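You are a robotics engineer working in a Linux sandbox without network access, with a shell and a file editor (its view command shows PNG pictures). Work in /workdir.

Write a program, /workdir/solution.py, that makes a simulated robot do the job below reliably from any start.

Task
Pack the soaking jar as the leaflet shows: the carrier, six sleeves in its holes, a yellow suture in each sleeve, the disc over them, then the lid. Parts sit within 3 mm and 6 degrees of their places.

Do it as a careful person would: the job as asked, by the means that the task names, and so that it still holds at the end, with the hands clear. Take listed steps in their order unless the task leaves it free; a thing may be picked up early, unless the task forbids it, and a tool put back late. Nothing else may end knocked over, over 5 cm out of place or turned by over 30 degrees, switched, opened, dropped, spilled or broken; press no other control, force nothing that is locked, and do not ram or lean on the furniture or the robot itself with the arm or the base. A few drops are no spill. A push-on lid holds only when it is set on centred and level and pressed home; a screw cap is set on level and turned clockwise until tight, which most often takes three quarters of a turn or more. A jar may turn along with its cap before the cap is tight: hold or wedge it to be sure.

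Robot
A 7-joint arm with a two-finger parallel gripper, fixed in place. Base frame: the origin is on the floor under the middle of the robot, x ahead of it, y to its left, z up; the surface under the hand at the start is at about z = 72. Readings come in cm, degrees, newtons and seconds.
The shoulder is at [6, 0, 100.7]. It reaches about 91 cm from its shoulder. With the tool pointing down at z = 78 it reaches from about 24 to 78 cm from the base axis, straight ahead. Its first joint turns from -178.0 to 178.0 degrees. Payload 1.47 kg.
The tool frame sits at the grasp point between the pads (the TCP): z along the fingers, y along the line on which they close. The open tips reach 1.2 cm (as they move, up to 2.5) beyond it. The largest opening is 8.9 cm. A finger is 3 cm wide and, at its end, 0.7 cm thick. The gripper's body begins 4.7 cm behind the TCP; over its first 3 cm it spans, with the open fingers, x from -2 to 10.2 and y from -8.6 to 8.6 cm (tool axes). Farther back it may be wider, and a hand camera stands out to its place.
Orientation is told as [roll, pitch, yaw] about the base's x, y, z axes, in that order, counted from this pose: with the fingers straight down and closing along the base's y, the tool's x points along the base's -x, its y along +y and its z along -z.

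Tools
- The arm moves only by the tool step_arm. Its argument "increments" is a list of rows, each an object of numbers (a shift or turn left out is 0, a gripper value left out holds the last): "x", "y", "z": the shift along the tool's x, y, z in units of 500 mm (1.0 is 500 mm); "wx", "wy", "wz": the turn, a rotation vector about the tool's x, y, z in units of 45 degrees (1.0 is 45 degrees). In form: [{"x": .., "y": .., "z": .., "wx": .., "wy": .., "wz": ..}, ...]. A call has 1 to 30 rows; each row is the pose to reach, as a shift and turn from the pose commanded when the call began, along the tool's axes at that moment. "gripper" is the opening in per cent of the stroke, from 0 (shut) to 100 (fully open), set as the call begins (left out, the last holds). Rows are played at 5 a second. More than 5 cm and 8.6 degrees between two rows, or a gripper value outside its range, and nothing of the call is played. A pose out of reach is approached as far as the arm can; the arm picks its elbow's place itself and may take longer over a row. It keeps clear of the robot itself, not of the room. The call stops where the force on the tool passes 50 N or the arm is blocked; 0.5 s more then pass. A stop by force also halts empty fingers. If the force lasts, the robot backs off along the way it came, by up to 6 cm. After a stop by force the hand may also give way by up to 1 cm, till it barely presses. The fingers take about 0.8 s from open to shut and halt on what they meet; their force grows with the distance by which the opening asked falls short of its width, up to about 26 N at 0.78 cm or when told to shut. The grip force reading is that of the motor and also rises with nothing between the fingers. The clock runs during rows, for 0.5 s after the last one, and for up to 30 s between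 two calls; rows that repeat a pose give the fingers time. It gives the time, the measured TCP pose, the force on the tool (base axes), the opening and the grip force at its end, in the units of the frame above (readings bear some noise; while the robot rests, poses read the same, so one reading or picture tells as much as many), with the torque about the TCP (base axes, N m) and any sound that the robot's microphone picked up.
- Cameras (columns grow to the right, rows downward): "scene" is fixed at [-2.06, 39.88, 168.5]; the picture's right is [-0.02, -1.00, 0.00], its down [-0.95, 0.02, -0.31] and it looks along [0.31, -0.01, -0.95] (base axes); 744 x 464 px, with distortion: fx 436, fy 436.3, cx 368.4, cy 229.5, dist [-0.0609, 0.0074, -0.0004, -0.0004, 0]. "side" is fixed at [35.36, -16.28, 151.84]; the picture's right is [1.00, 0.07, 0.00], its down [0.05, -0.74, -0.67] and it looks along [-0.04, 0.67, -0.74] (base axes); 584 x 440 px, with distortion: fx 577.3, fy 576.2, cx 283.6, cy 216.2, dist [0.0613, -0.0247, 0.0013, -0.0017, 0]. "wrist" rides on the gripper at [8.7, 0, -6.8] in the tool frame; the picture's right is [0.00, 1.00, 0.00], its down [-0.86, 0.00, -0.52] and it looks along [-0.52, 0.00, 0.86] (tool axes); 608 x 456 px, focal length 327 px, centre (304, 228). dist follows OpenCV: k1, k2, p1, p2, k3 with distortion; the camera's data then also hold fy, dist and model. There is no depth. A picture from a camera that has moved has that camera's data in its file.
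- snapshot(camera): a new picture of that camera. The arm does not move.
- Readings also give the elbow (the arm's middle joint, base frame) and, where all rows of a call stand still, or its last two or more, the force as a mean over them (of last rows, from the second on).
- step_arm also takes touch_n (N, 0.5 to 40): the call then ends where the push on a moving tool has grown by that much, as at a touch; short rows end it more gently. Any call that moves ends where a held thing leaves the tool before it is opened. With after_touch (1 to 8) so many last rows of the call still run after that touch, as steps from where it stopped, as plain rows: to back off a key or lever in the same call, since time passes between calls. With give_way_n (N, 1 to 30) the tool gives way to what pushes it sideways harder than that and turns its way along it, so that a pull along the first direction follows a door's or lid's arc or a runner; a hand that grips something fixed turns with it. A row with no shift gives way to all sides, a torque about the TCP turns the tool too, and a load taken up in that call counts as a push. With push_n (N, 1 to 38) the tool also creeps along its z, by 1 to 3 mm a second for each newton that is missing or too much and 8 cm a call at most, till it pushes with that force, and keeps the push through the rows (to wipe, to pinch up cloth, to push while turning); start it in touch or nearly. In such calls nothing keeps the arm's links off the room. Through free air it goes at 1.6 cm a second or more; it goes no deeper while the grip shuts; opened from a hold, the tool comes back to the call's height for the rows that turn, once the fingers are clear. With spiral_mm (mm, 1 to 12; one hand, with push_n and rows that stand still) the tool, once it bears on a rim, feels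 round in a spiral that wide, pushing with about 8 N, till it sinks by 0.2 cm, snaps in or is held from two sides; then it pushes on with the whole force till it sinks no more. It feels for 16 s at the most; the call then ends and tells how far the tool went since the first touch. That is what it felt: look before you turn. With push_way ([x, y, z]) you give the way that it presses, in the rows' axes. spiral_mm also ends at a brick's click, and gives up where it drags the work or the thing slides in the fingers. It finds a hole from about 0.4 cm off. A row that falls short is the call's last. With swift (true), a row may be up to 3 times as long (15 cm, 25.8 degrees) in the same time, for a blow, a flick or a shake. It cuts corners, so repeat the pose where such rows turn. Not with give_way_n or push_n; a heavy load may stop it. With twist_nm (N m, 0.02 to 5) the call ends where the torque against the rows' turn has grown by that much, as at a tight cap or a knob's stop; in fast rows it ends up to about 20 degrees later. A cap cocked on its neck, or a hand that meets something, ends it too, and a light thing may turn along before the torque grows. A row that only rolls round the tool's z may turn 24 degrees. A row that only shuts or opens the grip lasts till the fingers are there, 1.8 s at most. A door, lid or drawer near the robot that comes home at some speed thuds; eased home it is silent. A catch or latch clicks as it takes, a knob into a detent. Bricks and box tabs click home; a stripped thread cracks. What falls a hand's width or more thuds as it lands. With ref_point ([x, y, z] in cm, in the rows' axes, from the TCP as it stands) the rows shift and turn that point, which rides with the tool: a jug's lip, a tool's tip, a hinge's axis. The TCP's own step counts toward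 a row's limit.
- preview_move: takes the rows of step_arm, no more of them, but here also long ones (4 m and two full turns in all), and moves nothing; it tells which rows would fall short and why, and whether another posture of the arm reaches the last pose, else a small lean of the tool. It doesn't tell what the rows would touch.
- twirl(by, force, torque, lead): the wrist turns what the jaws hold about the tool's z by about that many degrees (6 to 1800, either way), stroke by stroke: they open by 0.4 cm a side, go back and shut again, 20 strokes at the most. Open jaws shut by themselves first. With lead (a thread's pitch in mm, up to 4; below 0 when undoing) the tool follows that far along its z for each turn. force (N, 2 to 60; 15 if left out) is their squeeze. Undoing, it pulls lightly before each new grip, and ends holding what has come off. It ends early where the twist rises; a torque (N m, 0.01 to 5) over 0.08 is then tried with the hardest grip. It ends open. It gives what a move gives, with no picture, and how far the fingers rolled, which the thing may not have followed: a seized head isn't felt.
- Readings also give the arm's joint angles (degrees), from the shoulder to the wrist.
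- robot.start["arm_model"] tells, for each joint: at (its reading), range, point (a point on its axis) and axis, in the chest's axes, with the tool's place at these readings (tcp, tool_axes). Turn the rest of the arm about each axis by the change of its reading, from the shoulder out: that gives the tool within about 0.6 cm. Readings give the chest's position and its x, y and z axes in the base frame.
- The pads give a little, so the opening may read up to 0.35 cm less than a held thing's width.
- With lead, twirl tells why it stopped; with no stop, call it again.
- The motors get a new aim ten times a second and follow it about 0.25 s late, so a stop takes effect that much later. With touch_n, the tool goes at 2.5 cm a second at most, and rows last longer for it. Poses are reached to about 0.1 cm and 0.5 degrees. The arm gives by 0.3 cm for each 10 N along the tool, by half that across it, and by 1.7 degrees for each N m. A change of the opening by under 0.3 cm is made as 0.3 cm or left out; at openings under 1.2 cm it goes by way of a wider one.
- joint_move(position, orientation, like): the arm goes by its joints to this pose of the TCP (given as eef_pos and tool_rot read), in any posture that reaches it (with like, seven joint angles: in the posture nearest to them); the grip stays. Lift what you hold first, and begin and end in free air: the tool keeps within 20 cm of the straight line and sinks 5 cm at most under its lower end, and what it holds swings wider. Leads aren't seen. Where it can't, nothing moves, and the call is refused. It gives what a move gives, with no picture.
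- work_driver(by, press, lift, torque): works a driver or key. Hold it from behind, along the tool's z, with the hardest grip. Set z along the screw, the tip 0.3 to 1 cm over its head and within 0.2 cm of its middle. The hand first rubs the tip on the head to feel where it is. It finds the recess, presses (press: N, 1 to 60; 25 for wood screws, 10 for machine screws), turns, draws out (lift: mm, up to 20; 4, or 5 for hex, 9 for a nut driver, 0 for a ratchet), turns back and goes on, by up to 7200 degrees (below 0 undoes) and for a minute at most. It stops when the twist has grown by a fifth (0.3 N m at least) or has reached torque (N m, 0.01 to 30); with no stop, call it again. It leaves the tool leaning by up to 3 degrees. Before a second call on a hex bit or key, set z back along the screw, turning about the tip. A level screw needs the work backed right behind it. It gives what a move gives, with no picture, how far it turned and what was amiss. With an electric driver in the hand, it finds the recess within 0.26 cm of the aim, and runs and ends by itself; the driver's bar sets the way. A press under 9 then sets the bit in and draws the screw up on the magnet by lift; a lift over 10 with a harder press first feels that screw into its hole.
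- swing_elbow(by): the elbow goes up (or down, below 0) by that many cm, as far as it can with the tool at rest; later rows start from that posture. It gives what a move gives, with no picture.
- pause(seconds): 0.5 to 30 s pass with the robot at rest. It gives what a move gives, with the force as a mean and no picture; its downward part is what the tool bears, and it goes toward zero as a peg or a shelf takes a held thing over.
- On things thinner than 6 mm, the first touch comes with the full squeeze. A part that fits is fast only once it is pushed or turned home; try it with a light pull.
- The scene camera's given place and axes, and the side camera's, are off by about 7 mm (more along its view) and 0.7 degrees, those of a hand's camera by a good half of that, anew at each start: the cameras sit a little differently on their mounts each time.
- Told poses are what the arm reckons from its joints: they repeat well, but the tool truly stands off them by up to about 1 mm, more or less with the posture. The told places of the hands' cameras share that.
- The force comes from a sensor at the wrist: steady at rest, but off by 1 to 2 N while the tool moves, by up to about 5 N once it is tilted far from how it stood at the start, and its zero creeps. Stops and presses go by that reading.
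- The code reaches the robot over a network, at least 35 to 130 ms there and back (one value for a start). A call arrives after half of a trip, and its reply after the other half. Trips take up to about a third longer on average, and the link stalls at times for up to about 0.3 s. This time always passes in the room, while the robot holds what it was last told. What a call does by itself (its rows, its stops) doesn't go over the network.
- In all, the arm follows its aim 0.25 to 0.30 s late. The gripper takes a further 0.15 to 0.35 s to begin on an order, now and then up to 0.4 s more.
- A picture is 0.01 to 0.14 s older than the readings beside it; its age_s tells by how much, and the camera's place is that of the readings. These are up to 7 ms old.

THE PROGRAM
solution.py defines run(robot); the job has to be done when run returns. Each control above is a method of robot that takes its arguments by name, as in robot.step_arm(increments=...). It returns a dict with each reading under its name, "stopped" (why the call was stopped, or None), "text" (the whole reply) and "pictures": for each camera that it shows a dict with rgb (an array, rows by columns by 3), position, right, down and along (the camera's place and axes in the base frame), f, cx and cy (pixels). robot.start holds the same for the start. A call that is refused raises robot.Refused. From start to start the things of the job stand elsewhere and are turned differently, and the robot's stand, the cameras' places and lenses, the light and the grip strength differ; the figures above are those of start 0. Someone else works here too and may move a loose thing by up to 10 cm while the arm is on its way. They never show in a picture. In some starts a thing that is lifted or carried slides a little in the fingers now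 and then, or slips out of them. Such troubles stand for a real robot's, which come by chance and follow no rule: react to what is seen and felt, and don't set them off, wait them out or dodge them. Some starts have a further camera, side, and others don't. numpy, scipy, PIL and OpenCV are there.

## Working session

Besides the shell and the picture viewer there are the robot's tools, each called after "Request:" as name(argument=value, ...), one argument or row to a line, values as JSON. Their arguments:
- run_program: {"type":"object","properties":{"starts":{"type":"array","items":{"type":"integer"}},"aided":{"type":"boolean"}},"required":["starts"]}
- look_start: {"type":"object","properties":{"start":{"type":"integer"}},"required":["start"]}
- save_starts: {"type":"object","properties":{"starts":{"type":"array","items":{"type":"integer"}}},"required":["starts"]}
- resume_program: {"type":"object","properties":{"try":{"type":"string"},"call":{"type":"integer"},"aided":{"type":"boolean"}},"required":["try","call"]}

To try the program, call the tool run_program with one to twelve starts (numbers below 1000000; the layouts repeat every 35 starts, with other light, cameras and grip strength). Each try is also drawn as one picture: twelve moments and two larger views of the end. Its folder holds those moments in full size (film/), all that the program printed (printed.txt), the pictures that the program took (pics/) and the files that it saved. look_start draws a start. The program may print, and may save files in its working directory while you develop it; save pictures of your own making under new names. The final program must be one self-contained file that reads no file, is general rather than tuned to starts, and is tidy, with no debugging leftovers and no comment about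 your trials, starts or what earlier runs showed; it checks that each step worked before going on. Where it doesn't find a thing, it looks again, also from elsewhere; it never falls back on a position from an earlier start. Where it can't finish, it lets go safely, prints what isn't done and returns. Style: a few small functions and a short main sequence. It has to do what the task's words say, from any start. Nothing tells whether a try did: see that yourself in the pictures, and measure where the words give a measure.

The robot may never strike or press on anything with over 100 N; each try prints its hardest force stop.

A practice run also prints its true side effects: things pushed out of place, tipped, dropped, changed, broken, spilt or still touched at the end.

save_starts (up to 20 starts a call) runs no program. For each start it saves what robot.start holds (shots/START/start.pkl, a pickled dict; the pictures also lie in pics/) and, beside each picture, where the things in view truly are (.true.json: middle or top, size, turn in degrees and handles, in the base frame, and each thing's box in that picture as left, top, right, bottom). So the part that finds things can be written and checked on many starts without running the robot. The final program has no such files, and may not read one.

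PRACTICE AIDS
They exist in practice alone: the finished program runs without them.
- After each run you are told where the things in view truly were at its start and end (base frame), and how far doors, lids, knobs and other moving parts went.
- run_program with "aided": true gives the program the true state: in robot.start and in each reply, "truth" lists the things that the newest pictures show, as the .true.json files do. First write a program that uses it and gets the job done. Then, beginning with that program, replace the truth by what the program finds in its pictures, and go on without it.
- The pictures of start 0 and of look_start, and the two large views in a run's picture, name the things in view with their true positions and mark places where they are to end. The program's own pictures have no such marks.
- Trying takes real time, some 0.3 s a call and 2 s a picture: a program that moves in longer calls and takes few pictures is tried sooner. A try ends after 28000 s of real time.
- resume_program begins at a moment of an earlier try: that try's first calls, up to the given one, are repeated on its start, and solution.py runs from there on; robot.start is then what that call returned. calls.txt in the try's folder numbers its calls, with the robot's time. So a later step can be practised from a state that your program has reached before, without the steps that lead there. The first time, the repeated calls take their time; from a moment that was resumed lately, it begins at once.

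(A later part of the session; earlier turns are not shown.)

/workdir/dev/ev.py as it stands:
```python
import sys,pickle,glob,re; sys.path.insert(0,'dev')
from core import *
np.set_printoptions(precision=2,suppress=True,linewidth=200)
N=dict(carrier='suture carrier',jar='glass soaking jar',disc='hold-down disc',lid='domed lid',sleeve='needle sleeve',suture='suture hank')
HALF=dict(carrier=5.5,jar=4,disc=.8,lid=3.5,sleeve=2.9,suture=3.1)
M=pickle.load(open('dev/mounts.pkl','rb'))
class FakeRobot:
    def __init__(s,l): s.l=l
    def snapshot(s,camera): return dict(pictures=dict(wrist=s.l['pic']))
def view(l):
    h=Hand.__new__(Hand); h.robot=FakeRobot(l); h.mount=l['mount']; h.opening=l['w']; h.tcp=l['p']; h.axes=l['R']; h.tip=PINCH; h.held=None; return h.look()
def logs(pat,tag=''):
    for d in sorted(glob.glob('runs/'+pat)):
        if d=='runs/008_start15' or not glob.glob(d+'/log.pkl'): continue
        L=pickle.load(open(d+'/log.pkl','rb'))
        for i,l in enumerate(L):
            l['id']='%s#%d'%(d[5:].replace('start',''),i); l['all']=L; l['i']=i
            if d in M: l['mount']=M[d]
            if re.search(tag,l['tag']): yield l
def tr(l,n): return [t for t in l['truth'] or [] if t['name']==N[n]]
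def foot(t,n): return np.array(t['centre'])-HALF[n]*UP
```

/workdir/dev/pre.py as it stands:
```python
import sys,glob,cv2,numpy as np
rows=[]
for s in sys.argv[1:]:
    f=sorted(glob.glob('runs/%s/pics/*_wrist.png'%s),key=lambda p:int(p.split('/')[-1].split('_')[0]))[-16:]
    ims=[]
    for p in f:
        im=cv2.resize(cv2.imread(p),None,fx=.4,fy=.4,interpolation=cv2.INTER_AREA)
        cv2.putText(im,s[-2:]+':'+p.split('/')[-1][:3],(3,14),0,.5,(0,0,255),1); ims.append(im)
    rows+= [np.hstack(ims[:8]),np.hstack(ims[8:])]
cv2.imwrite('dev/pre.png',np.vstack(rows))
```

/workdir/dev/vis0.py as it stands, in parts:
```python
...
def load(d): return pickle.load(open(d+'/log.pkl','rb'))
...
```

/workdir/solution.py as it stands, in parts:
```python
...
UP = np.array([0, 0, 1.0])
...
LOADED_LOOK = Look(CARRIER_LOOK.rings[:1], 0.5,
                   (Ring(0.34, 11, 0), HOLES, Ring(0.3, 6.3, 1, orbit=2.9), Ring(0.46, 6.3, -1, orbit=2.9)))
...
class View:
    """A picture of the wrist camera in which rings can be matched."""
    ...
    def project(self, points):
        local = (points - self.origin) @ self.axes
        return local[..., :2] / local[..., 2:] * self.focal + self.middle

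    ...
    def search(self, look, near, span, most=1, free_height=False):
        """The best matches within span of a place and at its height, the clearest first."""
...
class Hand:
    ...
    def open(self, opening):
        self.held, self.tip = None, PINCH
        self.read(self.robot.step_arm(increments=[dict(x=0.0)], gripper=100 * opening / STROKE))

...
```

Request:
run_program(
  starts=[92,93,94,95,96,97,98,99,100,101,102,103],
  aided=false,
)

```text
start 92: the program ran to its end; ended at 869 s after 470 calls; force stops 0; side effects: none; picture: runs/037_start92/film.png
truly, at the start (base frame, cm): suture carrier middle [22.8, 46.4, 77.5], turned -68.0 degrees; needle sleeve middle [1.5, 68.4, 75.5], turned -52.0 degrees; needle sleeve middle [3.3, 66.1, 75.5], turned -52.0 degrees; needle sleeve middle [5.2, 63.7, 75.5], turned -52.0 degrees; needle sleeve middle [7.0, 61.3, 75.5], turned -52.0 degrees; needle sleeve middle [8.9, 59.0, 75.5], turned -52.0 degrees; needle sleeve middle [10.7, 56.6, 75.5], turned -52.0 degrees; suture hank middle [35.1, 42.8, 75.7], turned -67.0 degrees; suture hank middle [36.3, 40.0, 75.7], turned -67.0 degrees; suture hank middle [37.5, 37.3, 75.7], turned -67.0 degrees; suture hank middle [38.7, 34.5, 75.7], turned -67.0 degrees; suture hank middle [39.9, 31.7, 75.7], turned -67.0 degrees; suture hank middle [41.0, 29.0, 75.7], turned -67.0 degrees; hold-down disc middle [24.7, 76.1, 72.8], turned -169.0 degrees; glass soaking jar middle [29.7, 60.8, 76.0], turned 13.0 degrees; domed lid middle [46.0, 48.5, 75.5], turned 165.0 degrees
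truly, at the end (base frame, cm): suture carrier middle [29.8, 60.7, 78.1], turned -153.0 degrees; needle sleeve middle [27.2, 59.4, 76.0], turned 37.0 degrees; needle sleeve middle [29.7, 57.8, 76.0], turned 140.0 degrees; needle sleeve middle [27.3, 62.3, 76.0], turned 95.0 degrees; needle sleeve middle [30.0, 63.6, 76.0], turned -25.0 degrees; needle sleeve middle [32.3, 59.1, 76.0], turned -172.0 degrees; needle sleeve middle [32.4, 62.0, 76.0], turned -16.0 degrees; suture hank middle [32.5, 62.0, 76.4], turned -107.0 degrees; suture hank middle [27.2, 59.3, 76.4], turned 21.0 degrees; suture hank middle [29.7, 57.8, 76.4], turned -114.0 degrees; suture hank middle [32.2, 59.1, 76.4], turned -39.0 degrees; suture hank middle [29.9, 63.5, 76.4], turned -115.0 degrees; suture hank middle [27.4, 62.3, 76.4], turned -64.0 degrees; hold-down disc middle [29.9, 60.6, 80.8], turned -157.0 degrees; glass soaking jar middle [29.7, 60.7, 76.0], turned 13.0 degrees; domed lid middle [29.8, 60.6, 82.7], turned 164.0 degrees
The suture slipped out of the fingers.

start 93: the program ran to its end; ended at 600 s after 322 calls; force stops 0; side effects: none; picture: runs/037_start93/film.png
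truly, at the start (base frame, cm): suture carrier middle [30.7, 45.5, 77.5], turned -44.0 degrees; needle sleeve middle [8.8, 61.0, 75.5], turned -46.0 degrees; needle sleeve middle [10.9, 58.8, 75.5], turned -46.0 degrees; needle sleeve middle [13.0, 56.7, 75.5], turned -46.0 degrees; needle sleeve middle [15.1, 54.5, 75.5], turned -46.0 degrees; needle sleeve middle [17.1, 52.3, 75.5], turned -46.0 degrees; needle sleeve middle [19.2, 50.2, 75.5], turned -46.0 degrees; suture hank middle [40.4, 33.9, 75.7], turned -52.0 degrees; suture hank middle [42.3, 31.6, 75.7], turned -52.0 degrees; suture hank middle [44.1, 29.2, 75.7], turned -52.0 degrees; suture hank middle [46.0, 26.8, 75.7], turned -52.0 degrees; suture hank middle [47.8, 24.5, 75.7], turned -52.0 degrees; suture hank middle [49.7, 22.1, 75.7], turned -52.0 degrees; hold-down disc middle [20.1, 74.2, 72.8], turned 79.0 degrees; glass soaking jar middle [27.4, 63.0, 76.0], turned 128.0 degrees; domed lid middle [49.9, 48.8, 75.5], turned 137.0 degrees
truly, at the end (base frame, cm): suture carrier middle [27.3, 63.2, 78.1], turned -95.0 degrees; needle sleeve middle [24.7, 61.9, 76.0], turned 51.0 degrees; needle sleeve middle [29.7, 61.5, 76.0], turned -117.0 degrees; needle sleeve middle [24.9, 64.8, 76.0], turned 18.0 degrees; needle sleeve middle [27.6, 66.0, 76.0], turned -25.0 degrees; needle sleeve middle [27.1, 60.2, 76.0], turned -68.0 degrees; needle sleeve middle [29.9, 64.4, 76.0], turned -32.0 degrees; suture hank middle [24.6, 61.9, 76.5], turned 14.0 degrees; suture hank middle [27.1, 60.3, 76.4], turned -64.0 degrees; suture hank middle [29.9, 64.4, 76.4], turned 17.0 degrees; suture hank middle [27.6, 66.1, 76.4], turned -113.0 degrees; suture hank middle [29.7, 61.5, 76.5], turned -175.0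 degrees; suture hank middle [25.0, 64.8, 76.4], turned 104.0 degrees; hold-down disc middle [27.3, 63.2, 80.8], turned 81.0 degrees; glass soaking jar middle [27.4, 63.0, 76.0], turned 128.0 degrees; domed lid middle [27.4, 63.2, 82.7], turned 160.0 degrees

start 94: the program ran to its end; ended at 624 s after 338 calls; force stops 0; side effects: none; picture: runs/037_start94/film.png
truly, at the start (base frame, cm): suture carrier middle [32.9, 51.2, 77.5], turned -29.0 degrees; needle sleeve middle [10.8, 72.9, 75.5], turned -26.0 degrees; needle sleeve middle [13.5, 71.6, 75.5], turned -26.0 degrees; needle sleeve middle [16.2, 70.3, 75.5], turned -26.0 degrees; needle sleeve middle [18.9, 69.0, 75.5], turned -26.0 degrees; needle sleeve middle [21.6, 67.7, 75.5], turned -26.0 degrees; needle sleeve middle [24.3, 66.3, 75.5], turned -26.0 degrees; suture hank middle [38.4, 40.5, 75.7], turned -46.0 degrees; suture hank middle [40.4, 38.4, 75.7], turned -46.0 degrees; suture hank middle [42.5, 36.2, 75.7], turned -46.0 degrees; suture hank middle [44.6, 34.0, 75.7], turned -46.0 degrees; suture hank middle [46.6, 31.8, 75.7], turned -46.0 degrees; suture hank middle [48.7, 29.7, 75.7], turned -46.0 degrees; hold-down disc middle [33.9, 76.4, 72.8], turned 77.0 degrees; glass soaking jar middle [45.0, 64.9, 76.0], turned -147.0 degrees; domed lid middle [52.1, 47.2, 75.5], turned -144.0 degrees
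truly, at the end (base frame, cm): suture carrier middle [45.0, 64.9, 78.1], turned -57.0 degrees; needle sleeve middle [42.1, 64.8, 76.0], turned -153.0 degrees; needle sleeve middle [43.6, 62.4, 76.0], turned -79.0 degrees; needle sleeve middle [46.5, 62.5, 76.0], turned -36.0 degrees; needle sleeve middle [47.9, 65.1, 76.0], turned -81.0 degrees; needle sleeve middle [46.3, 67.5, 76.0], turned -10.0 degrees; needle sleeve middle [43.3, 67.3, 76.0], turned -33.0 degrees; suture hank middle [43.3, 67.3, 76.4], turned -47.0 degrees; suture hank middle [42.0, 64.8, 76.5], turned -147.0 degrees; suture hank middle [47.8, 65.0, 76.4], turned -47.0 degrees; suture hank middle [46.4, 62.5, 76.4], turned 69.0 degrees; suture hank middle [43.7, 62.4, 76.4], turned -73.0 degrees; suture hank middle [46.3, 67.5, 76.4], turned 35.0 degrees; hold-down disc middle [44.9, 64.9, 80.8], turned 51.0 degrees; glass soaking jar middle [45.0, 64.9, 76.0], turned -147.0 degrees; domed lid middle [45.0, 65.0, 82.7], turned -131.0 degrees

start 95: the program ran to its end; ended at 728 s after 387 calls; force stops 0; side effects: none; picture: runs/037_start95/film.png
truly, at the start (base frame, cm): suture carrier middle [24.9, 36.1, 77.5], turned 57.0 degrees; needle sleeve middle [7.4, 52.5, 75.5], turned -18.0 degrees; needle sleeve middle [10.3, 51.6, 75.5], turned -18.0 degrees; needle sleeve middle [13.1, 50.6, 75.5], turned -18.0 degrees; needle sleeve middle [16.0, 49.7, 75.5], turned -18.0 degrees; needle sleeve middle [18.8, 48.7, 75.5], turned -18.0 degrees; needle sleeve middle [21.7, 47.8, 75.5], turned -18.0 degrees; suture hank middle [34.7, 25.1, 75.7], turned -24.0 degrees; suture hank middle [37.4, 23.9, 75.7], turned -24.0 degrees; suture hank middle [40.1,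 22.6, 75.7], turned -24.0 degrees; suture hank middle [42.8, 21.4, 75.7], turned -24.0 degrees; suture hank middle [45.6, 20.1, 75.7], turned -24.0 degrees; suture hank middle [48.3, 18.9, 75.7], turned -24.0 degrees; hold-down disc middle [23.3, 65.7, 72.8], turned -121.0 degrees; glass soaking jar middle [36.6, 49.0, 76.0], turned -117.0 degrees; domed lid middle [50.0, 31.9, 75.5], turned 48.0 degrees
truly, at the end (base frame, cm): suture carrier middle [36.6, 49.0, 78.1], turned -116.0 degrees; needle sleeve middle [39.5, 49.2, 76.0], turned -143.0 degrees; needle sleeve middle [37.9, 51.6, 76.0], turned -4.0 degrees; needle sleeve middle [38.3, 46.6, 76.0], turned 174.0 degrees; needle sleeve middle [35.4, 46.4, 76.0], turned 120.0 degrees; needle sleeve middle [33.8, 48.9, 76.0], turned 128.0 degrees; needle sleeve middle [35.0, 51.4, 76.0], turned 86.0 degrees; suture hank middle [33.8, 48.8, 76.4], turned -38.0 degrees; suture hank middle [35.3, 46.4, 76.4], turned -14.0 degrees; suture hank middle [38.2, 46.7, 76.4], turned 27.0 degrees; suture hank middle [35.1, 51.4, 76.4], turned 167.0 degrees; suture hank middle [39.6, 49.3, 76.4], turned 99.0 degrees; suture hank middle [38.0, 51.6, 76.4], turned 97.0 degrees; hold-down disc middle [36.7, 49.0, 80.8], turned -129.0 degrees; glass soaking jar middle [36.7, 49.0, 76.0], turned -117.0 degrees; domed lid middle [36.7, 49.0, 82.7], turned 31.0 degrees

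start 96: the program ran to its end; ended at 667 s after 360 calls; force stops 0; side effects: none; picture: runs/037_start96/film.png
truly, at the start (base frame, cm): suture carrier middle [29.6, 41.2, 77.5], turned 32.0 degrees; needle sleeve middle [9.7, 56.9, 75.5], turned -42.0 degrees; needle sleeve middle [12.0, 54.9, 75.5], turned -42.0 degrees; needle sleeve middle [14.2, 52.9, 75.5], turned -42.0 degrees; needle sleeve middle [16.4, 50.9, 75.5], turned -42.0 degrees; needle sleeve middle [18.7, 48.9, 75.5], turned -42.0 degrees; needle sleeve middle [20.9, 46.9, 75.5], turned -42.0 degrees; suture hank middle [40.8, 35.9, 75.7], turned -70.0 degrees; suture hank middle [41.8, 33.1, 75.7], turned -70.0 degrees; suture hank middle [42.8, 30.3, 75.7], turned -70.0 degrees; suture hank middle [43.8, 27.5, 75.7], turned -70.0 degrees; suture hank middle [44.9, 24.6, 75.7], turned -70.0 degrees; suture hank middle [45.9, 21.8, 75.7], turned -70.0 degrees; hold-down disc middle [22.4, 61.1, 72.8], turned 37.0 degrees; glass soaking jar middle [43.3, 50.6, 76.0], turned 27.0 degrees; domed lid middle [60.2, 36.6, 75.5], turned 16.0 degrees
truly, at the end (base frame, cm): suture carrier middle [43.3, 50.7, 78.1], turned -70.0 degrees; needle sleeve middle [40.5, 51.2, 76.0], turned -2.0 degrees; needle sleeve middle [46.2, 50.2, 76.0], turned -50.0 degrees; needle sleeve middle [42.3, 53.4, 76.0], turned 37.0 degrees; needle sleeve middle [45.2, 52.9, 76.0], turned -45.0 degrees; needle sleeve middle [41.5, 48.5, 76.0], turned -120.0 degrees; needle sleeve middle [44.3, 48.0, 76.0], turned -107.0 degrees; hold-down disc middle [43.3, 50.6, 80.8], turned -19.0 degrees; glass soaking jar middle [43.3, 50.7, 76.0], turned 27.0 degrees; domed lid middle [43.3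, 50.6, 82.7], turned 34.0 degrees; hank block middle [43.2, 28.8, 73.4], turned -70.0 degrees; leaflet middle [50.3, 72.9, 85.3], turned -38.0 degrees; sleeve block middle [15.3, 51.9, 73.4], turned -42.0 degrees
The carrier slipped out of the fingers.
The lid slipped out of the fingers.

start 97: the program ran to its end; ended at 655 s after 360 calls; force stops 0; side effects: none; picture: runs/037_start97/film.png
truly, at the start (base frame, cm): suture carrier middle [30.5, 46.0, 77.5], turned -114.0 degrees; needle sleeve middle [10.7, 73.8, 75.5], turned -30.0 degrees; needle sleeve middle [13.3, 72.3, 75.5], turned -30.0 degrees; needle sleeve middle [15.9, 70.8, 75.5], turned -30.0 degrees; needle sleeve middle [18.5, 69.2, 75.5], turned -30.0 degrees; needle sleeve middle [21.1, 67.7, 75.5], turned -30.0 degrees; needle sleeve middle [23.7, 66.2, 75.5], turned -30.0 degrees; suture hank middle [38.8, 38.4, 75.7], turned -28.0 degrees; suture hank middle [41.4, 37.0, 75.7], turned -28.0 degrees; suture hank middle [44.1, 35.6, 75.7], turned -28.0 degrees; suture hank middle [46.7, 34.2, 75.7], turned -28.0 degrees; suture hank middle [49.4, 32.8, 75.7], turned -28.0 degrees; suture hank middle [52.0, 31.4, 75.7], turned -28.0 degrees; hold-down disc middle [36.0, 74.9, 72.8], turned 170.0 degrees; glass soaking jar middle [42.9, 57.5, 76.0], turned -74.0 degrees; domed lid middle [63.0, 50.2, 75.5], turned 64.0 degrees
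truly, at the end (base frame, cm): suture carrier middle [43.0, 57.5, 78.1], turned -175.0 degrees; needle sleeve middle [44.2, 60.1, 76.0], turned -63.0 degrees; needle sleeve middle [41.3, 59.8, 76.0], turned -17.0 degrees; needle sleeve middle [41.7, 54.8, 76.0], turned -63.0 degrees; needle sleeve middle [44.6, 55.1, 76.0], turned -155.0 degrees; needle sleeve middle [45.9, 57.7, 76.0], turned -62.0 degrees; needle sleeve middle [40.1, 57.2, 76.0], turned 27.0 degrees; suture hank middle [40.1, 57.2, 76.4], turned 32.0 degrees; suture hank middle [41.7, 54.8, 76.4], turned -46.0 degrees; suture hank middle [44.6, 55.1, 76.4], turned -69.0 degrees; suture hank middle [45.9, 57.7, 76.4], turned 2.0 degrees; suture hank middle [44.2, 60.0, 76.4], turned -40.0 degrees; suture hank middle [41.3, 59.8, 76.4], turned -7.0 degrees; hold-down disc middle [43.0, 57.5, 80.8], turned -176.0 degrees; glass soaking jar middle [42.9, 57.5, 76.0], turned -74.0 degrees; domed lid middle [43.0, 57.5, 82.7], turned 80.0 degrees

start 98: the program ran to its end; ended at 646 s after 339 calls; force stops 0; side effects: none; picture: runs/037_start98/film.png
truly, at the start (base frame, cm): suture carrier middle [32.0, 36.1, 77.5], turned -66.0 degrees; needle sleeve middle [11.7, 54.5, 75.5], turned -49.0 degrees; needle sleeve middle [13.6, 52.3, 75.5], turned -49.0 degrees; needle sleeve middle [15.6, 50.0, 75.5], turned -49.0 degrees; needle sleeve middle [17.6, 47.8, 75.5], turned -49.0 degrees; needle sleeve middle [19.6, 45.5, 75.5], turned -49.0 degrees; needle sleeve middle [21.6, 43.3, 75.5], turned -49.0 degrees; suture hank middle [40.2, 24.4, 75.7], turned -27.0 degrees; suture hank middle [42.9, 23.0, 75.7], turned -27.0 degrees; suture hank middle [45.6, 21.7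, 75.7], turned -27.0 degrees; suture hank middle [48.3, 20.3, 75.7], turned -27.0 degrees; suture hank middle [51.0, 19.0, 75.7], turned -27.0 degrees; suture hank middle [53.6, 17.6, 75.7], turned -27.0 degrees; hold-down disc middle [37.4, 58.2, 72.8], turned 163.0 degrees; glass soaking jar middle [48.5, 48.0, 76.0], turned 172.0 degrees; domed lid middle [61.5, 31.2, 75.5], turned -155.0 degrees
truly, at the end (base frame, cm): suture carrier middle [48.4, 48.1, 78.1], turned 175.0 degrees; needle sleeve middle [46.8, 45.7, 76.0], turned 110.0 degrees; needle sleeve middle [47.2, 50.7, 76.0], turned 10.0 degrees; needle sleeve middle [49.7, 45.5, 76.0], turned 136.0 degrees; needle sleeve middle [45.5, 48.3, 76.0], turned -51.0 degrees; needle sleeve middle [51.3, 47.9, 76.0], turned -25.0 degrees; needle sleeve middle [50.1, 50.5, 76.0], turned 31.0 degrees; suture hank middle [45.6, 48.3, 76.4], turned -38.0 degrees; suture hank middle [50.1, 50.5, 76.4], turned 118.0 degrees; suture hank middle [47.2, 50.6, 76.4], turned -76.0 degrees; suture hank middle [51.4, 47.8, 76.4], turned 19.0 degrees; hold-down disc middle [48.4, 48.1, 80.8], turned 125.0 degrees; glass soaking jar middle [48.4, 48.0, 76.0], turned 172.0 degrees; domed lid middle [48.4, 48.1, 82.7], turned -156.0 degrees; hank block middle [46.5, 21.2, 73.4], turned -27.0 degrees; leaflet middle [57.5, 72.1, 85.3], turned -57.0 degrees

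start 99: the program ran to its end; ended at 590 s after 329 calls; force stops 0; side effects: none; picture: runs/037_start99/film.png
truly, at the start (base frame, cm): suture carrier middle [35.7, 47.8, 77.5], turned 30.0 degrees; needle sleeve middle [14.8, 63.4, 75.5], turned -32.0 degrees; needle sleeve middle [17.3, 61.8, 75.5], turned -32.0 degrees; needle sleeve middle [19.9, 60.2, 75.5], turned -32.0 degrees; needle sleeve middle [22.4, 58.7, 75.5], turned -32.0 degrees; needle sleeve middle [25.0, 57.1, 75.5], turned -32.0 degrees; needle sleeve middle [27.5, 55.5, 75.5], turned -32.0 degrees; suture hank middle [46.8, 35.5, 75.7], turned -42.0 degrees; suture hank middle [49.0, 33.5, 75.7], turned -42.0 degrees; suture hank middle [51.2, 31.5, 75.7], turned -42.0 degrees; suture hank middle [53.5, 29.5, 75.7], turned -42.0 degrees; suture hank middle [55.7, 27.5, 75.7], turned -42.0 degrees; suture hank middle [57.9, 25.5, 75.7], turned -42.0 degrees; hold-down disc middle [41.9, 68.3, 72.8], turned -133.0 degrees; glass soaking jar middle [51.7, 60.0, 76.0], turned 12.0 degrees; domed lid middle [63.1, 41.6, 75.5], turned -110.0 degrees
truly, at the end (base frame, cm): suture carrier middle [51.7, 60.0, 78.1], turned -5.0 degrees; needle sleeve middle [54.6, 59.8, 76.0], turned -108.0 degrees; needle sleeve middle [48.8, 60.3, 76.0], turned -162.0 degrees; needle sleeve middle [50.5, 62.7, 76.0], turned 16.0 degrees; needle sleeve middle [50.0, 57.6, 76.0], turned -118.0 degrees; needle sleeve middle [53.0, 57.4, 76.0], turned -25.0 degrees; needle sleeve middle [53.4, 62.4, 76.0], turned 20.0 degrees; suture hank middle [50.1, 57.7, 76.4], turned -57.0 degrees; suture hank middle [48.9, 60.3, 76.5], turned -112.0 degrees; suture hank middle [53.0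, 57.4, 76.4], turned -7.0 degrees; suture hank middle [54.6, 59.8, 76.4], turned 10.0 degrees; suture hank middle [53.4, 62.4, 76.5], turned -39.0 degrees; suture hank middle [50.5, 62.7, 76.4], turned -21.0 degrees; hold-down disc middle [51.7, 60.1, 80.8], turned -143.0 degrees; glass soaking jar middle [51.7, 60.0, 76.0], turned 12.0 degrees; domed lid middle [51.8, 60.1, 82.7], turned -94.0 degrees

start 100: the program ran to its end; ended at 645 s after 350 calls; force stops 0; side effects: none; picture: runs/037_start100/film.png
truly, at the start (base frame, cm): suture carrier middle [34.6, 51.8, 77.5], turned 42.0 degrees; needle sleeve middle [12.3, 67.3, 75.5], turned -53.0 degrees; needle sleeve middle [14.1, 64.9, 75.5], turned -53.0 degrees; needle sleeve middle [15.9, 62.5, 75.5], turned -53.0 degrees; needle sleeve middle [17.7, 60.1, 75.5], turned -53.0 degrees; needle sleeve middle [19.5, 57.7, 75.5], turned -53.0 degrees; needle sleeve middle [21.3, 55.3, 75.5], turned -53.0 degrees; suture hank middle [39.9, 40.4, 75.7], turned -51.0 degrees; suture hank middle [41.8, 38.1, 75.7], turned -51.0 degrees; suture hank middle [43.7, 35.7, 75.7], turned -51.0 degrees; suture hank middle [45.5, 33.4, 75.7], turned -51.0 degrees; suture hank middle [47.4, 31.1, 75.7], turned -51.0 degrees; suture hank middle [49.3, 28.8, 75.7], turned -51.0 degrees; hold-down disc middle [24.9, 74.3, 72.8], turned -66.0 degrees; glass soaking jar middle [41.6, 65.4, 76.0], turned 143.0 degrees; domed lid middle [53.9, 52.9, 75.5], turned 48.0 degrees
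truly, at the end (base frame, cm): suture carrier middle [41.6, 65.4, 78.1], turned 17.0 degrees; needle sleeve middle [38.8, 64.6, 76.0], turned -140.0 degrees; needle sleeve middle [42.2, 68.2, 76.0], turned -4.0 degrees; needle sleeve middle [41.0, 62.6, 76.0], turned -50.0 degrees; needle sleeve middle [39.5, 67.4, 76.0], turned 40.0 degrees; needle sleeve middle [43.7, 63.4, 76.0], turned -38.0 degrees; needle sleeve middle [44.3, 66.3, 76.0], turned -50.0 degrees; hold-down disc middle [41.5, 65.4, 80.8], turned -81.0 degrees; glass soaking jar middle [41.6, 65.4, 76.0], turned 143.0 degrees; domed lid middle [41.6, 65.5, 82.7], turned 62.0 degrees; sleeve block middle [16.8, 61.3, 73.4], turned -54.0 degrees; leaflet middle [58.9, 82.5, 85.3], turned -46.0 degrees; hank block middle [44.5, 34.4, 73.4], turned -51.0 degrees
truly, parts that move: white mailer left inner wall turns from 90 (shut) to 0 (open) degrees: 0 at the start, 0 to 0 on the way, 0 at the end; white mailer left front ear turns from 90 (shut) to 0 (open) degrees: -0 at the start, -0 to -0 on the way, -0 at the end; white mailer left wall top turns from 90 (shut) to 0 (open) degrees: 0 at the start, 0 to 0 on the way, 0 at the end; white mailer left outer wall turns from 90 (shut) to 0 (open) degrees: -0 at the start, -0 to -0 on the way, -0 at the end
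The suture slipped out of the fingers.

start 101: the program ran to its end; ended at 671 s after 346 calls; force stops 0; side effects: none; picture: runs/037_start101/film.png
truly, at the start (base frame, cm): suture carrier middle [21.8, 48.1, 77.5], turned -31.0 degrees; needle sleeve middle [-0.4, 64.1, 75.5], turned -38.0 degrees; needle sleeve middle [2.0, 62.2, 75.5], turned -38.0 degrees; needle sleeve middle [4.3, 60.4, 75.5], turned -38.0 degrees; needle sleeve middle [6.7, 58.6, 75.5], turned -38.0 degrees; needle sleeve middle [9.1, 56.8, 75.5], turned -38.0 degrees; needle sleeve middle [11.5, 54.9, 75.5], turned -38.0 degrees; suture hank middle [29.6, 37.0, 75.7], turned -42.0 degrees; suture hank middle [31.9, 35.0, 75.7], turned -42.0 degrees; suture hank middle [34.1, 33.0, 75.7], turned -42.0 degrees; suture hank middle [36.3, 31.0, 75.7], turned -42.0 degrees; suture hank middle [38.6, 28.9, 75.7], turned -42.0 degrees; suture hank middle [40.8, 26.9, 75.7], turned -42.0 degrees; hold-down disc middle [22.5, 75.5, 72.8], turned 156.0 degrees; glass soaking jar middle [37.5, 55.9, 76.0], turned -97.0 degrees; domed lid middle [49.3, 39.5, 75.5], turned -146.0 degrees
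truly, at the end (base frame, cm): suture carrier middle [37.5, 55.9, 78.1], turned -111.0 degrees; needle sleeve middle [39.4, 53.7, 76.0], turned 162.0 degrees; needle sleeve middle [36.5, 53.2, 76.0], turned 147.0 degrees; needle sleeve middle [35.7, 58.2, 76.0], turned 44.0 degrees; needle sleeve middle [38.6, 58.7, 76.0], turned -25.0 degrees; needle sleeve middle [40.4, 56.4, 76.0], turned -128.0 degrees; needle sleeve middle [34.7, 55.5, 76.0], turned 13.0 degrees; suture hank middle [39.3, 53.7, 76.5], turned 123.0 degrees; suture hank middle [38.6, 58.6, 76.4], turned -118.0 degrees; suture hank middle [40.4, 56.4, 76.4], turned -173.0 degrees; suture hank middle [35.7, 58.2, 76.5], turned -90.0 degrees; suture hank middle [34.6, 55.5, 76.5], turned -32.0 degrees; suture hank middle [36.5, 53.2, 76.4], turned 78.0 degrees; hold-down disc middle [37.6, 55.9, 80.8], turned 139.0 degrees; glass soaking jar middle [37.5, 55.9, 76.0], turned -97.0 degrees; domed lid middle [37.5, 55.9, 82.7], turned -163.0 degrees

start 102: the program ran to its end; ended at 658 s after 354 calls; force stops 0; side effects: none; picture: runs/037_start102/film.png
truly, at the start (base frame, cm): suture carrier middle [33.5, 49.3, 77.5], turned -23.0 degrees; needle sleeve middle [18.7, 73.3, 75.5], turned -53.0 degrees; needle sleeve middle [20.5, 70.9, 75.5], turned -53.0 degrees; needle sleeve middle [22.3, 68.5, 75.5], turned -53.0 degrees; needle sleeve middle [24.1, 66.0, 75.5], turned -53.0 degrees; needle sleeve middle [25.9, 63.6, 75.5], turned -53.0 degrees; needle sleeve middle [27.7, 61.2, 75.5], turned -53.0 degrees; suture hank middle [43.4, 40.4, 75.7], turned -60.0 degrees; suture hank middle [44.9, 37.8, 75.7], turned -60.0 degrees; suture hank middle [46.4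, 35.3, 75.7], turned -60.0 degrees; suture hank middle [47.9, 32.7, 75.7], turned -60.0 degrees; suture hank middle [49.4, 30.1, 75.7], turned -60.0 degrees; suture hank middle [51.0, 27.5, 75.7], turned -60.0 degrees; hold-down disc middle [35.9, 68.4, 72.8], turned 35.0 degrees; glass soaking jar middle [48.5, 60.6, 76.0], turned 98.0 degrees; domed lid middle [60.3, 41.4, 75.5], turned -142.0 degrees
truly, at the end (base frame, cm): suture carrier middle [48.5, 60.7, 78.1], turned -57.0 degrees; needle sleeve middle [51.4, 60.8, 76.0], turned -108.0 degrees; needle sleeve middle [46.9, 63.1, 76.0], turned -35.0 degrees; needle sleeve middle [50.1, 58.2, 76.0], turned -39.0 degrees; needle sleeve middle [45.6, 60.5, 76.0], turned -131.0 degrees; needle sleeve middle [47.2, 58.1, 76.0], turned -105.0 degrees; needle sleeve middle [49.8, 63.2, 76.0], turned -27.0 degrees; suture hank middle [45.6, 60.5, 76.5], turned -56.0 degrees; suture hank middle [47.2, 58.1, 76.4], turned -92.0 degrees; suture hank middle [50.0, 58.2, 76.4], turned -43.0 degrees; suture hank middle [46.9, 63.1, 76.4], turned 51.0 degrees; suture hank middle [49.8, 63.2, 76.4], turned -23.0 degrees; suture hank middle [51.4, 60.8, 76.4], turned -115.0 degrees; hold-down disc middle [48.4, 60.7, 80.8], turned 23.0 degrees; glass soaking jar middle [48.5, 60.6, 76.0], turned 98.0 degrees; domed lid middle [48.5, 60.7, 82.7], turned -122.0 degrees

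start 103: the program ran to its end; ended at 777 s after 427 calls; force stops 0; side effects: none; picture: runs/037_start103/film.png
truly, at the start (base frame, cm): suture carrier middle [23.7, 45.6, 77.5], turned -135.0 degrees; needle sleeve middle [4.5, 73.2, 75.5], turned -70.0 degrees; needle sleeve middle [5.5, 70.4, 75.5], turned -70.0 degrees; needle sleeve middle [6.5, 67.6, 75.5], turned -70.0 degrees; needle sleeve middle [7.5, 64.7, 75.5], turned -70.0 degrees; needle sleeve middle [8.5, 61.9, 75.5], turned -70.0 degrees; needle sleeve middle [9.5, 59.1, 75.5], turned -70.0 degrees; suture hank middle [33.3, 40.0, 75.7], turned -49.0 degrees; suture hank middle [35.3, 37.7, 75.7], turned -49.0 degrees; suture hank middle [37.2, 35.5, 75.7], turned -49.0 degrees; suture hank middle [39.2, 33.2, 75.7], turned -49.0 degrees; suture hank middle [41.2, 31.0, 75.7], turned -49.0 degrees; suture hank middle [43.1, 28.7, 75.7], turned -49.0 degrees; hold-down disc middle [24.1, 72.2, 72.8], turned -27.0 degrees; glass soaking jar middle [33.9, 57.2, 76.0], turned -44.0 degrees; domed lid middle [45.3, 49.0, 75.5], turned -49.0 degrees
truly, at the end (base frame, cm): suture carrier middle [34.1, 57.3, 78.1], turned 137.0 degrees; needle sleeve middle [36.9, 58.2, 76.0], turned -120.0 degrees; needle sleeve middle [31.3, 56.5, 76.0], turned -11.0 degrees; needle sleeve middle [33.4, 54.5, 76.0], turned 114.0 degrees; suture hank middle [36.2, 55.3, 76.4], turned 165.0 degrees; suture hank middle [33.4, 54.5, 76.4], turned 106.0 degrees; suture hank middle [31.3, 56.5, 76.4], turned 162.0 degrees; suture hank middle [36.9, 58.2, 76.4], turned 19.0 degrees; suture hank middle [34.7, 60.2, 76.4], turned -2.0 degrees; suture hank middle [32.0, 59.4, 76.4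], turned -40.0 degrees; hold-down disc middle [34.1, 57.3, 80.8], turned -38.0 degrees; glass soaking jar middle [33.9, 57.2, 76.0], turned -44.0 degrees; domed lid middle [34.0, 57.3, 82.7], turned -56.0 degrees; hank block middle [38.3, 34.3, 73.4], turned -49.0 degrees; leaflet middle [60.0, 68.0, 85.3], turned -29.0 degrees; sleeve block middle [7.4, 66.2, 73.4], turned -70.0 degrees
The disc slipped out of the fingers.
```

```bash
cd /workdir && cat > dev/pre3.py <<'EOF'
from ev import *
import json
J={96:(43.3,50.7),98:(48.4,48.0),100:(41.6,65.4),103:(33.9,57.2)}
cols=[]
for s,j in J.items():
    fs=sorted(glob.glob('runs/037_start%d/pics/*_wrist.png'%s),key=lambda p:int(p.split('/')[-1].split('_')[0]))
    for f in fs[::-1]:
        p=json.load(open(f[:-3]+'json')); im=cv2.imread(f); p['rgb']=im[:,:,::-1].copy(); v=View(p,np.zeros(6))
        c=v.search(LOADED_LOOK,np.r_[j,72.6],2,3,free_height=True)[0]
        if c.clarity>0.85: break
    u,w=v.project(c.place+5*UP).astype(int); im=cv2.copyMakeBorder(im,90,90,90,90,0)
    crop=cv2.resize(im[w:w+180,u:u+180],(456,456),interpolation=cv2.INTER_CUBIC); cv2.putText(crop,'%d %s'%(s,f[-13:-10]),(5,20),0,.7,(0,0,255),2)
    cols.append(np.vstack([crop,cv2.resize(cv2.imread(fs[-1]),(456,342))]))
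cv2.imwrite('dev/pre3.png',np.hstack(cols))
EOF
python3 dev/pre3.py; cmp solution.py dev/final_v3.py && cmp solution.py runs/037_start103/solution.py && echo same; grep -n "#" solution.py | grep -vi "^[0-9]*: *# ---" | cut -c1-150
```

```text
same
20:REACH = 64.9                         # from shoulder to wrist
22:DOWN = np.diag([-1, 1, -1])          # the tool's axes where its angles read zero
23:PINCH = np.array([-1.1, 0, 2.45])    # tool frame: the corner of the pads that takes a part
24:CAMERA = np.array([8.7, 0, -6.8])    # tool frame
26:# A circular edge, or six of them on an orbit. Sign: +1 darker inside, -1 brighter inside, 0 either.
28:# The rings that show a thing, the least clarity that counts as a match, and rings that may show as well.
31:# far, near, held: its rings from afar, from straight above and in the hand; body: (radius, height) of
32:# its outline; grip, width: the height on it where it is taken, and its thickness there; and heights of
33:# its foot over the table: rest before packing, mouth where it enters its seat, free where it is let go;
34:# play: the step by which it feels for its seat.
67:# The jar once a part is in it, known by that part's rings.
73:# Ways to look over the table: bearings from its middle, and the turn of the hand.
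75:# Views of the carrier: the turn and lean of the hand, and the angle at which the camera sees it.
77:# Where a part feels for its seat: steps from the aim and their direction, first along the pads, where it can slide.
333:        self.upright = 0    # the lean at which the held part stands upright
459:        self.known = {part: [] for part in PARTS}    # sightings of what stands on the table
460:        self.vessel, self.jar = JAR, None            # how the jar looks now, and where it was last seen
461:        self.rims = []                               # where its rim showed in each picture
462:        self.vacant = {}                             # the holes that still lack a sleeve, a suture
463:        self.homes = {part: [] for part in PARTS}    # where parts were taken from
712:        flaws = {-2: 0, -3.7: 0.15, -0.5: 0.15, 0.6: 0.3}    # how poor a grip is, by its place along the pin
```

View /workdir/dev/pre3.png

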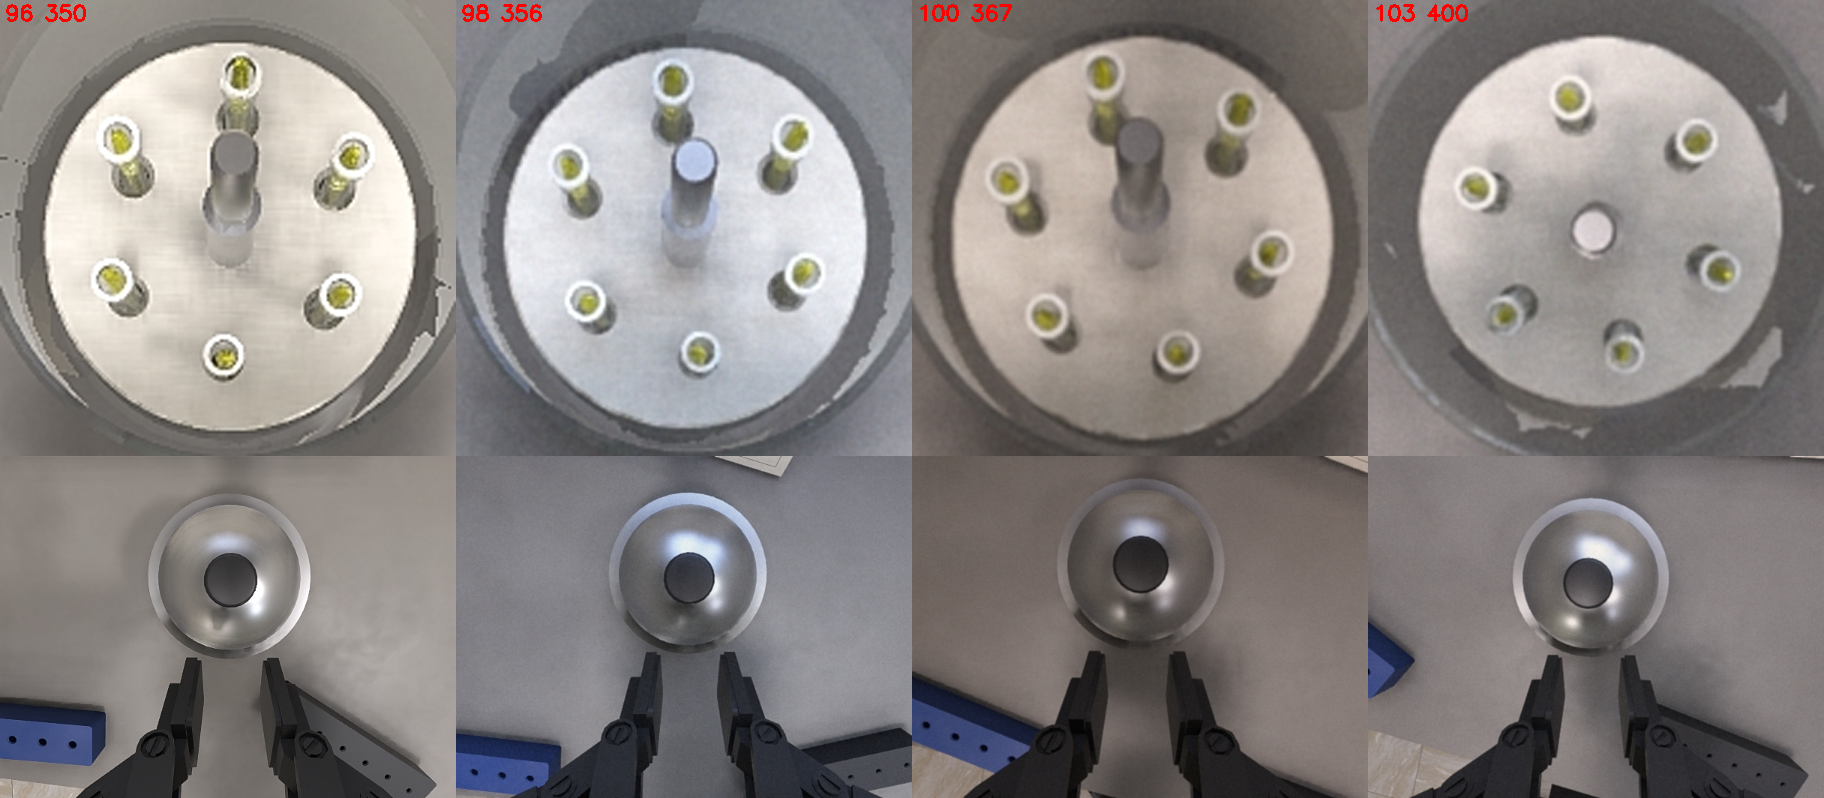

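```bash
cd /workdir && python3 dev/pre.py 037_start103 037_start92 037_start96; grep -n "snapshot" runs/037_start103/calls.txt | tail -16 | tr '\n' ';'
```

```text
288:288 562.4 s snapshot;301:301 583.7 s snapshot;314:314 601.5 s snapshot;327:327 619.7 s snapshot;336:336 636.9 s snapshot;340:340 644.6 s snapshot;353:353 662.3 s snapshot;355:355 665.7 s snapshot;363:363 682.7 s snapshot;372:372 697.4 s snapshot;374:374 699.1 s snapshot;387:387 715.7 s snapshot;400:400 732.6 s snapshot;411:411 748.5 s snapshot;419:419 763.4 s snapshot;426:426 774.8 s snapshot;
```

View /workdir/dev/pre.png

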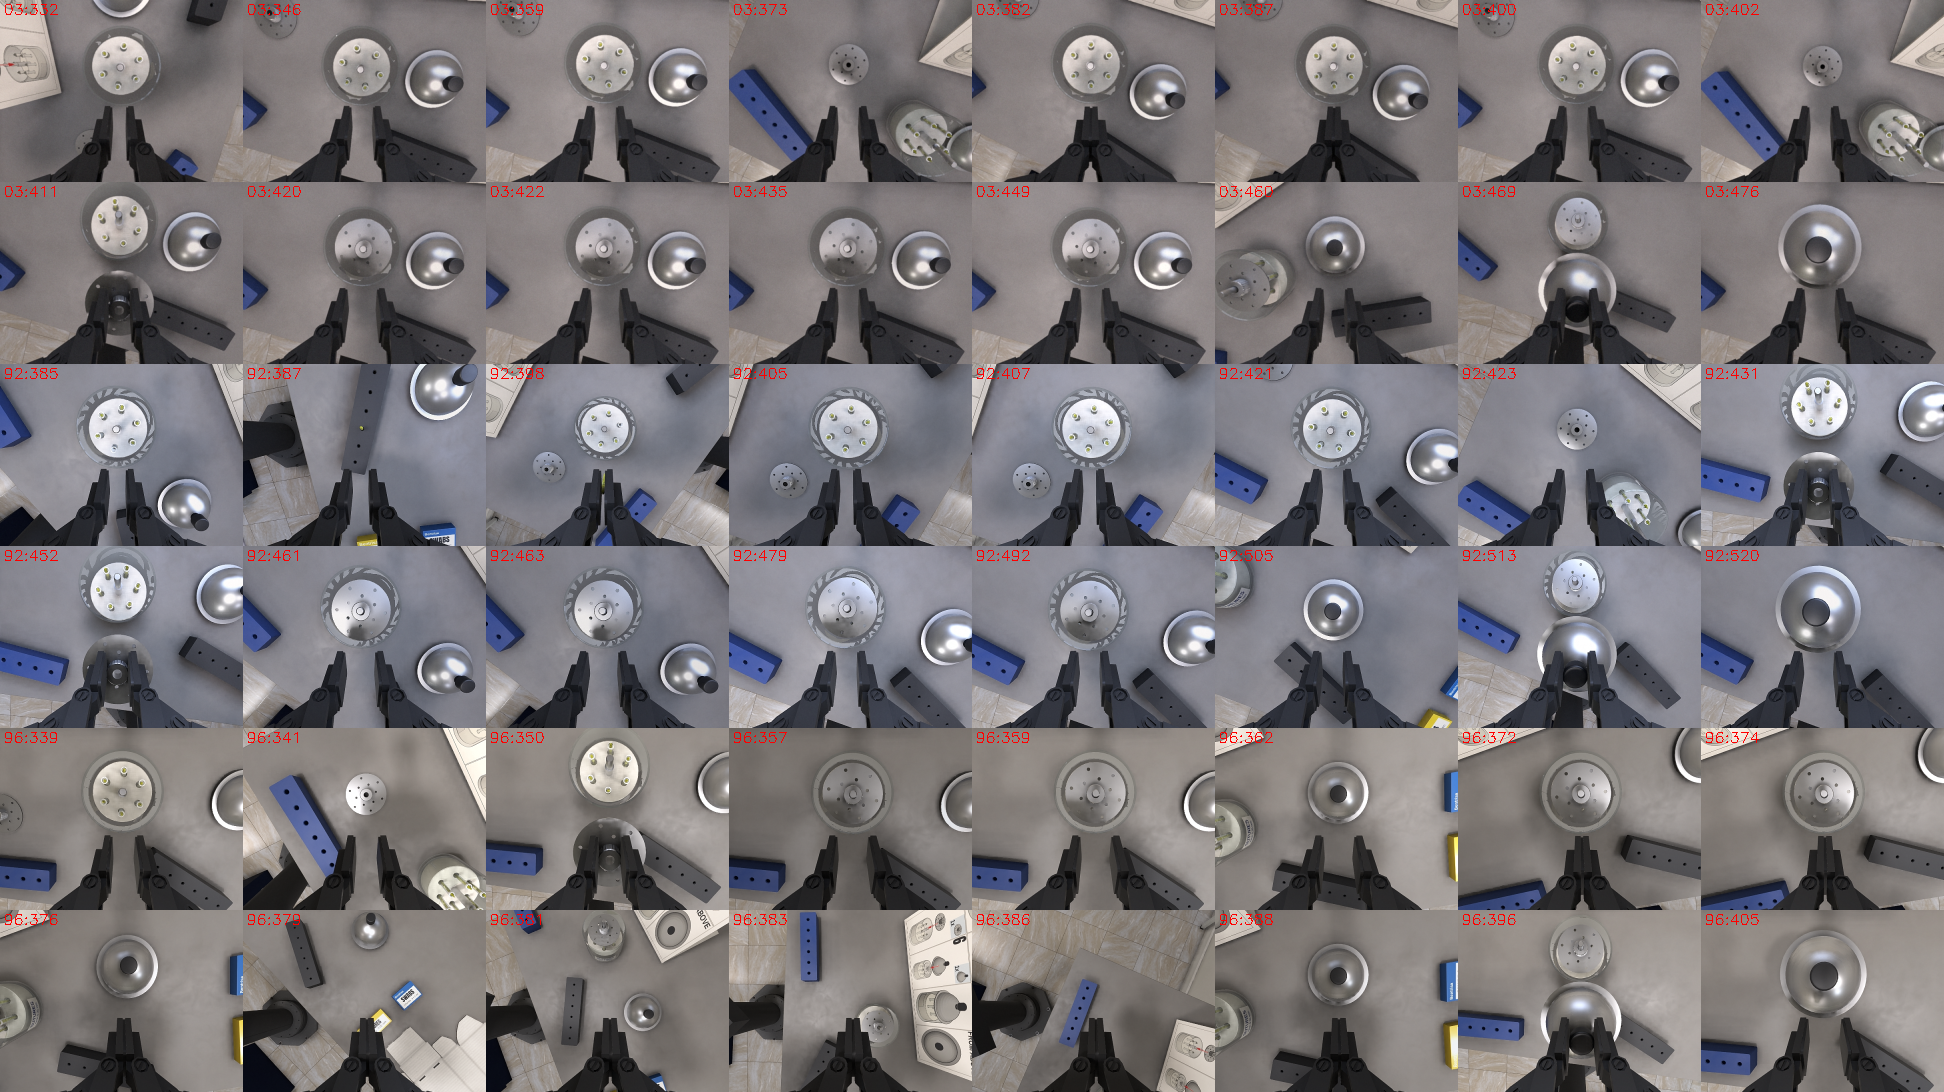

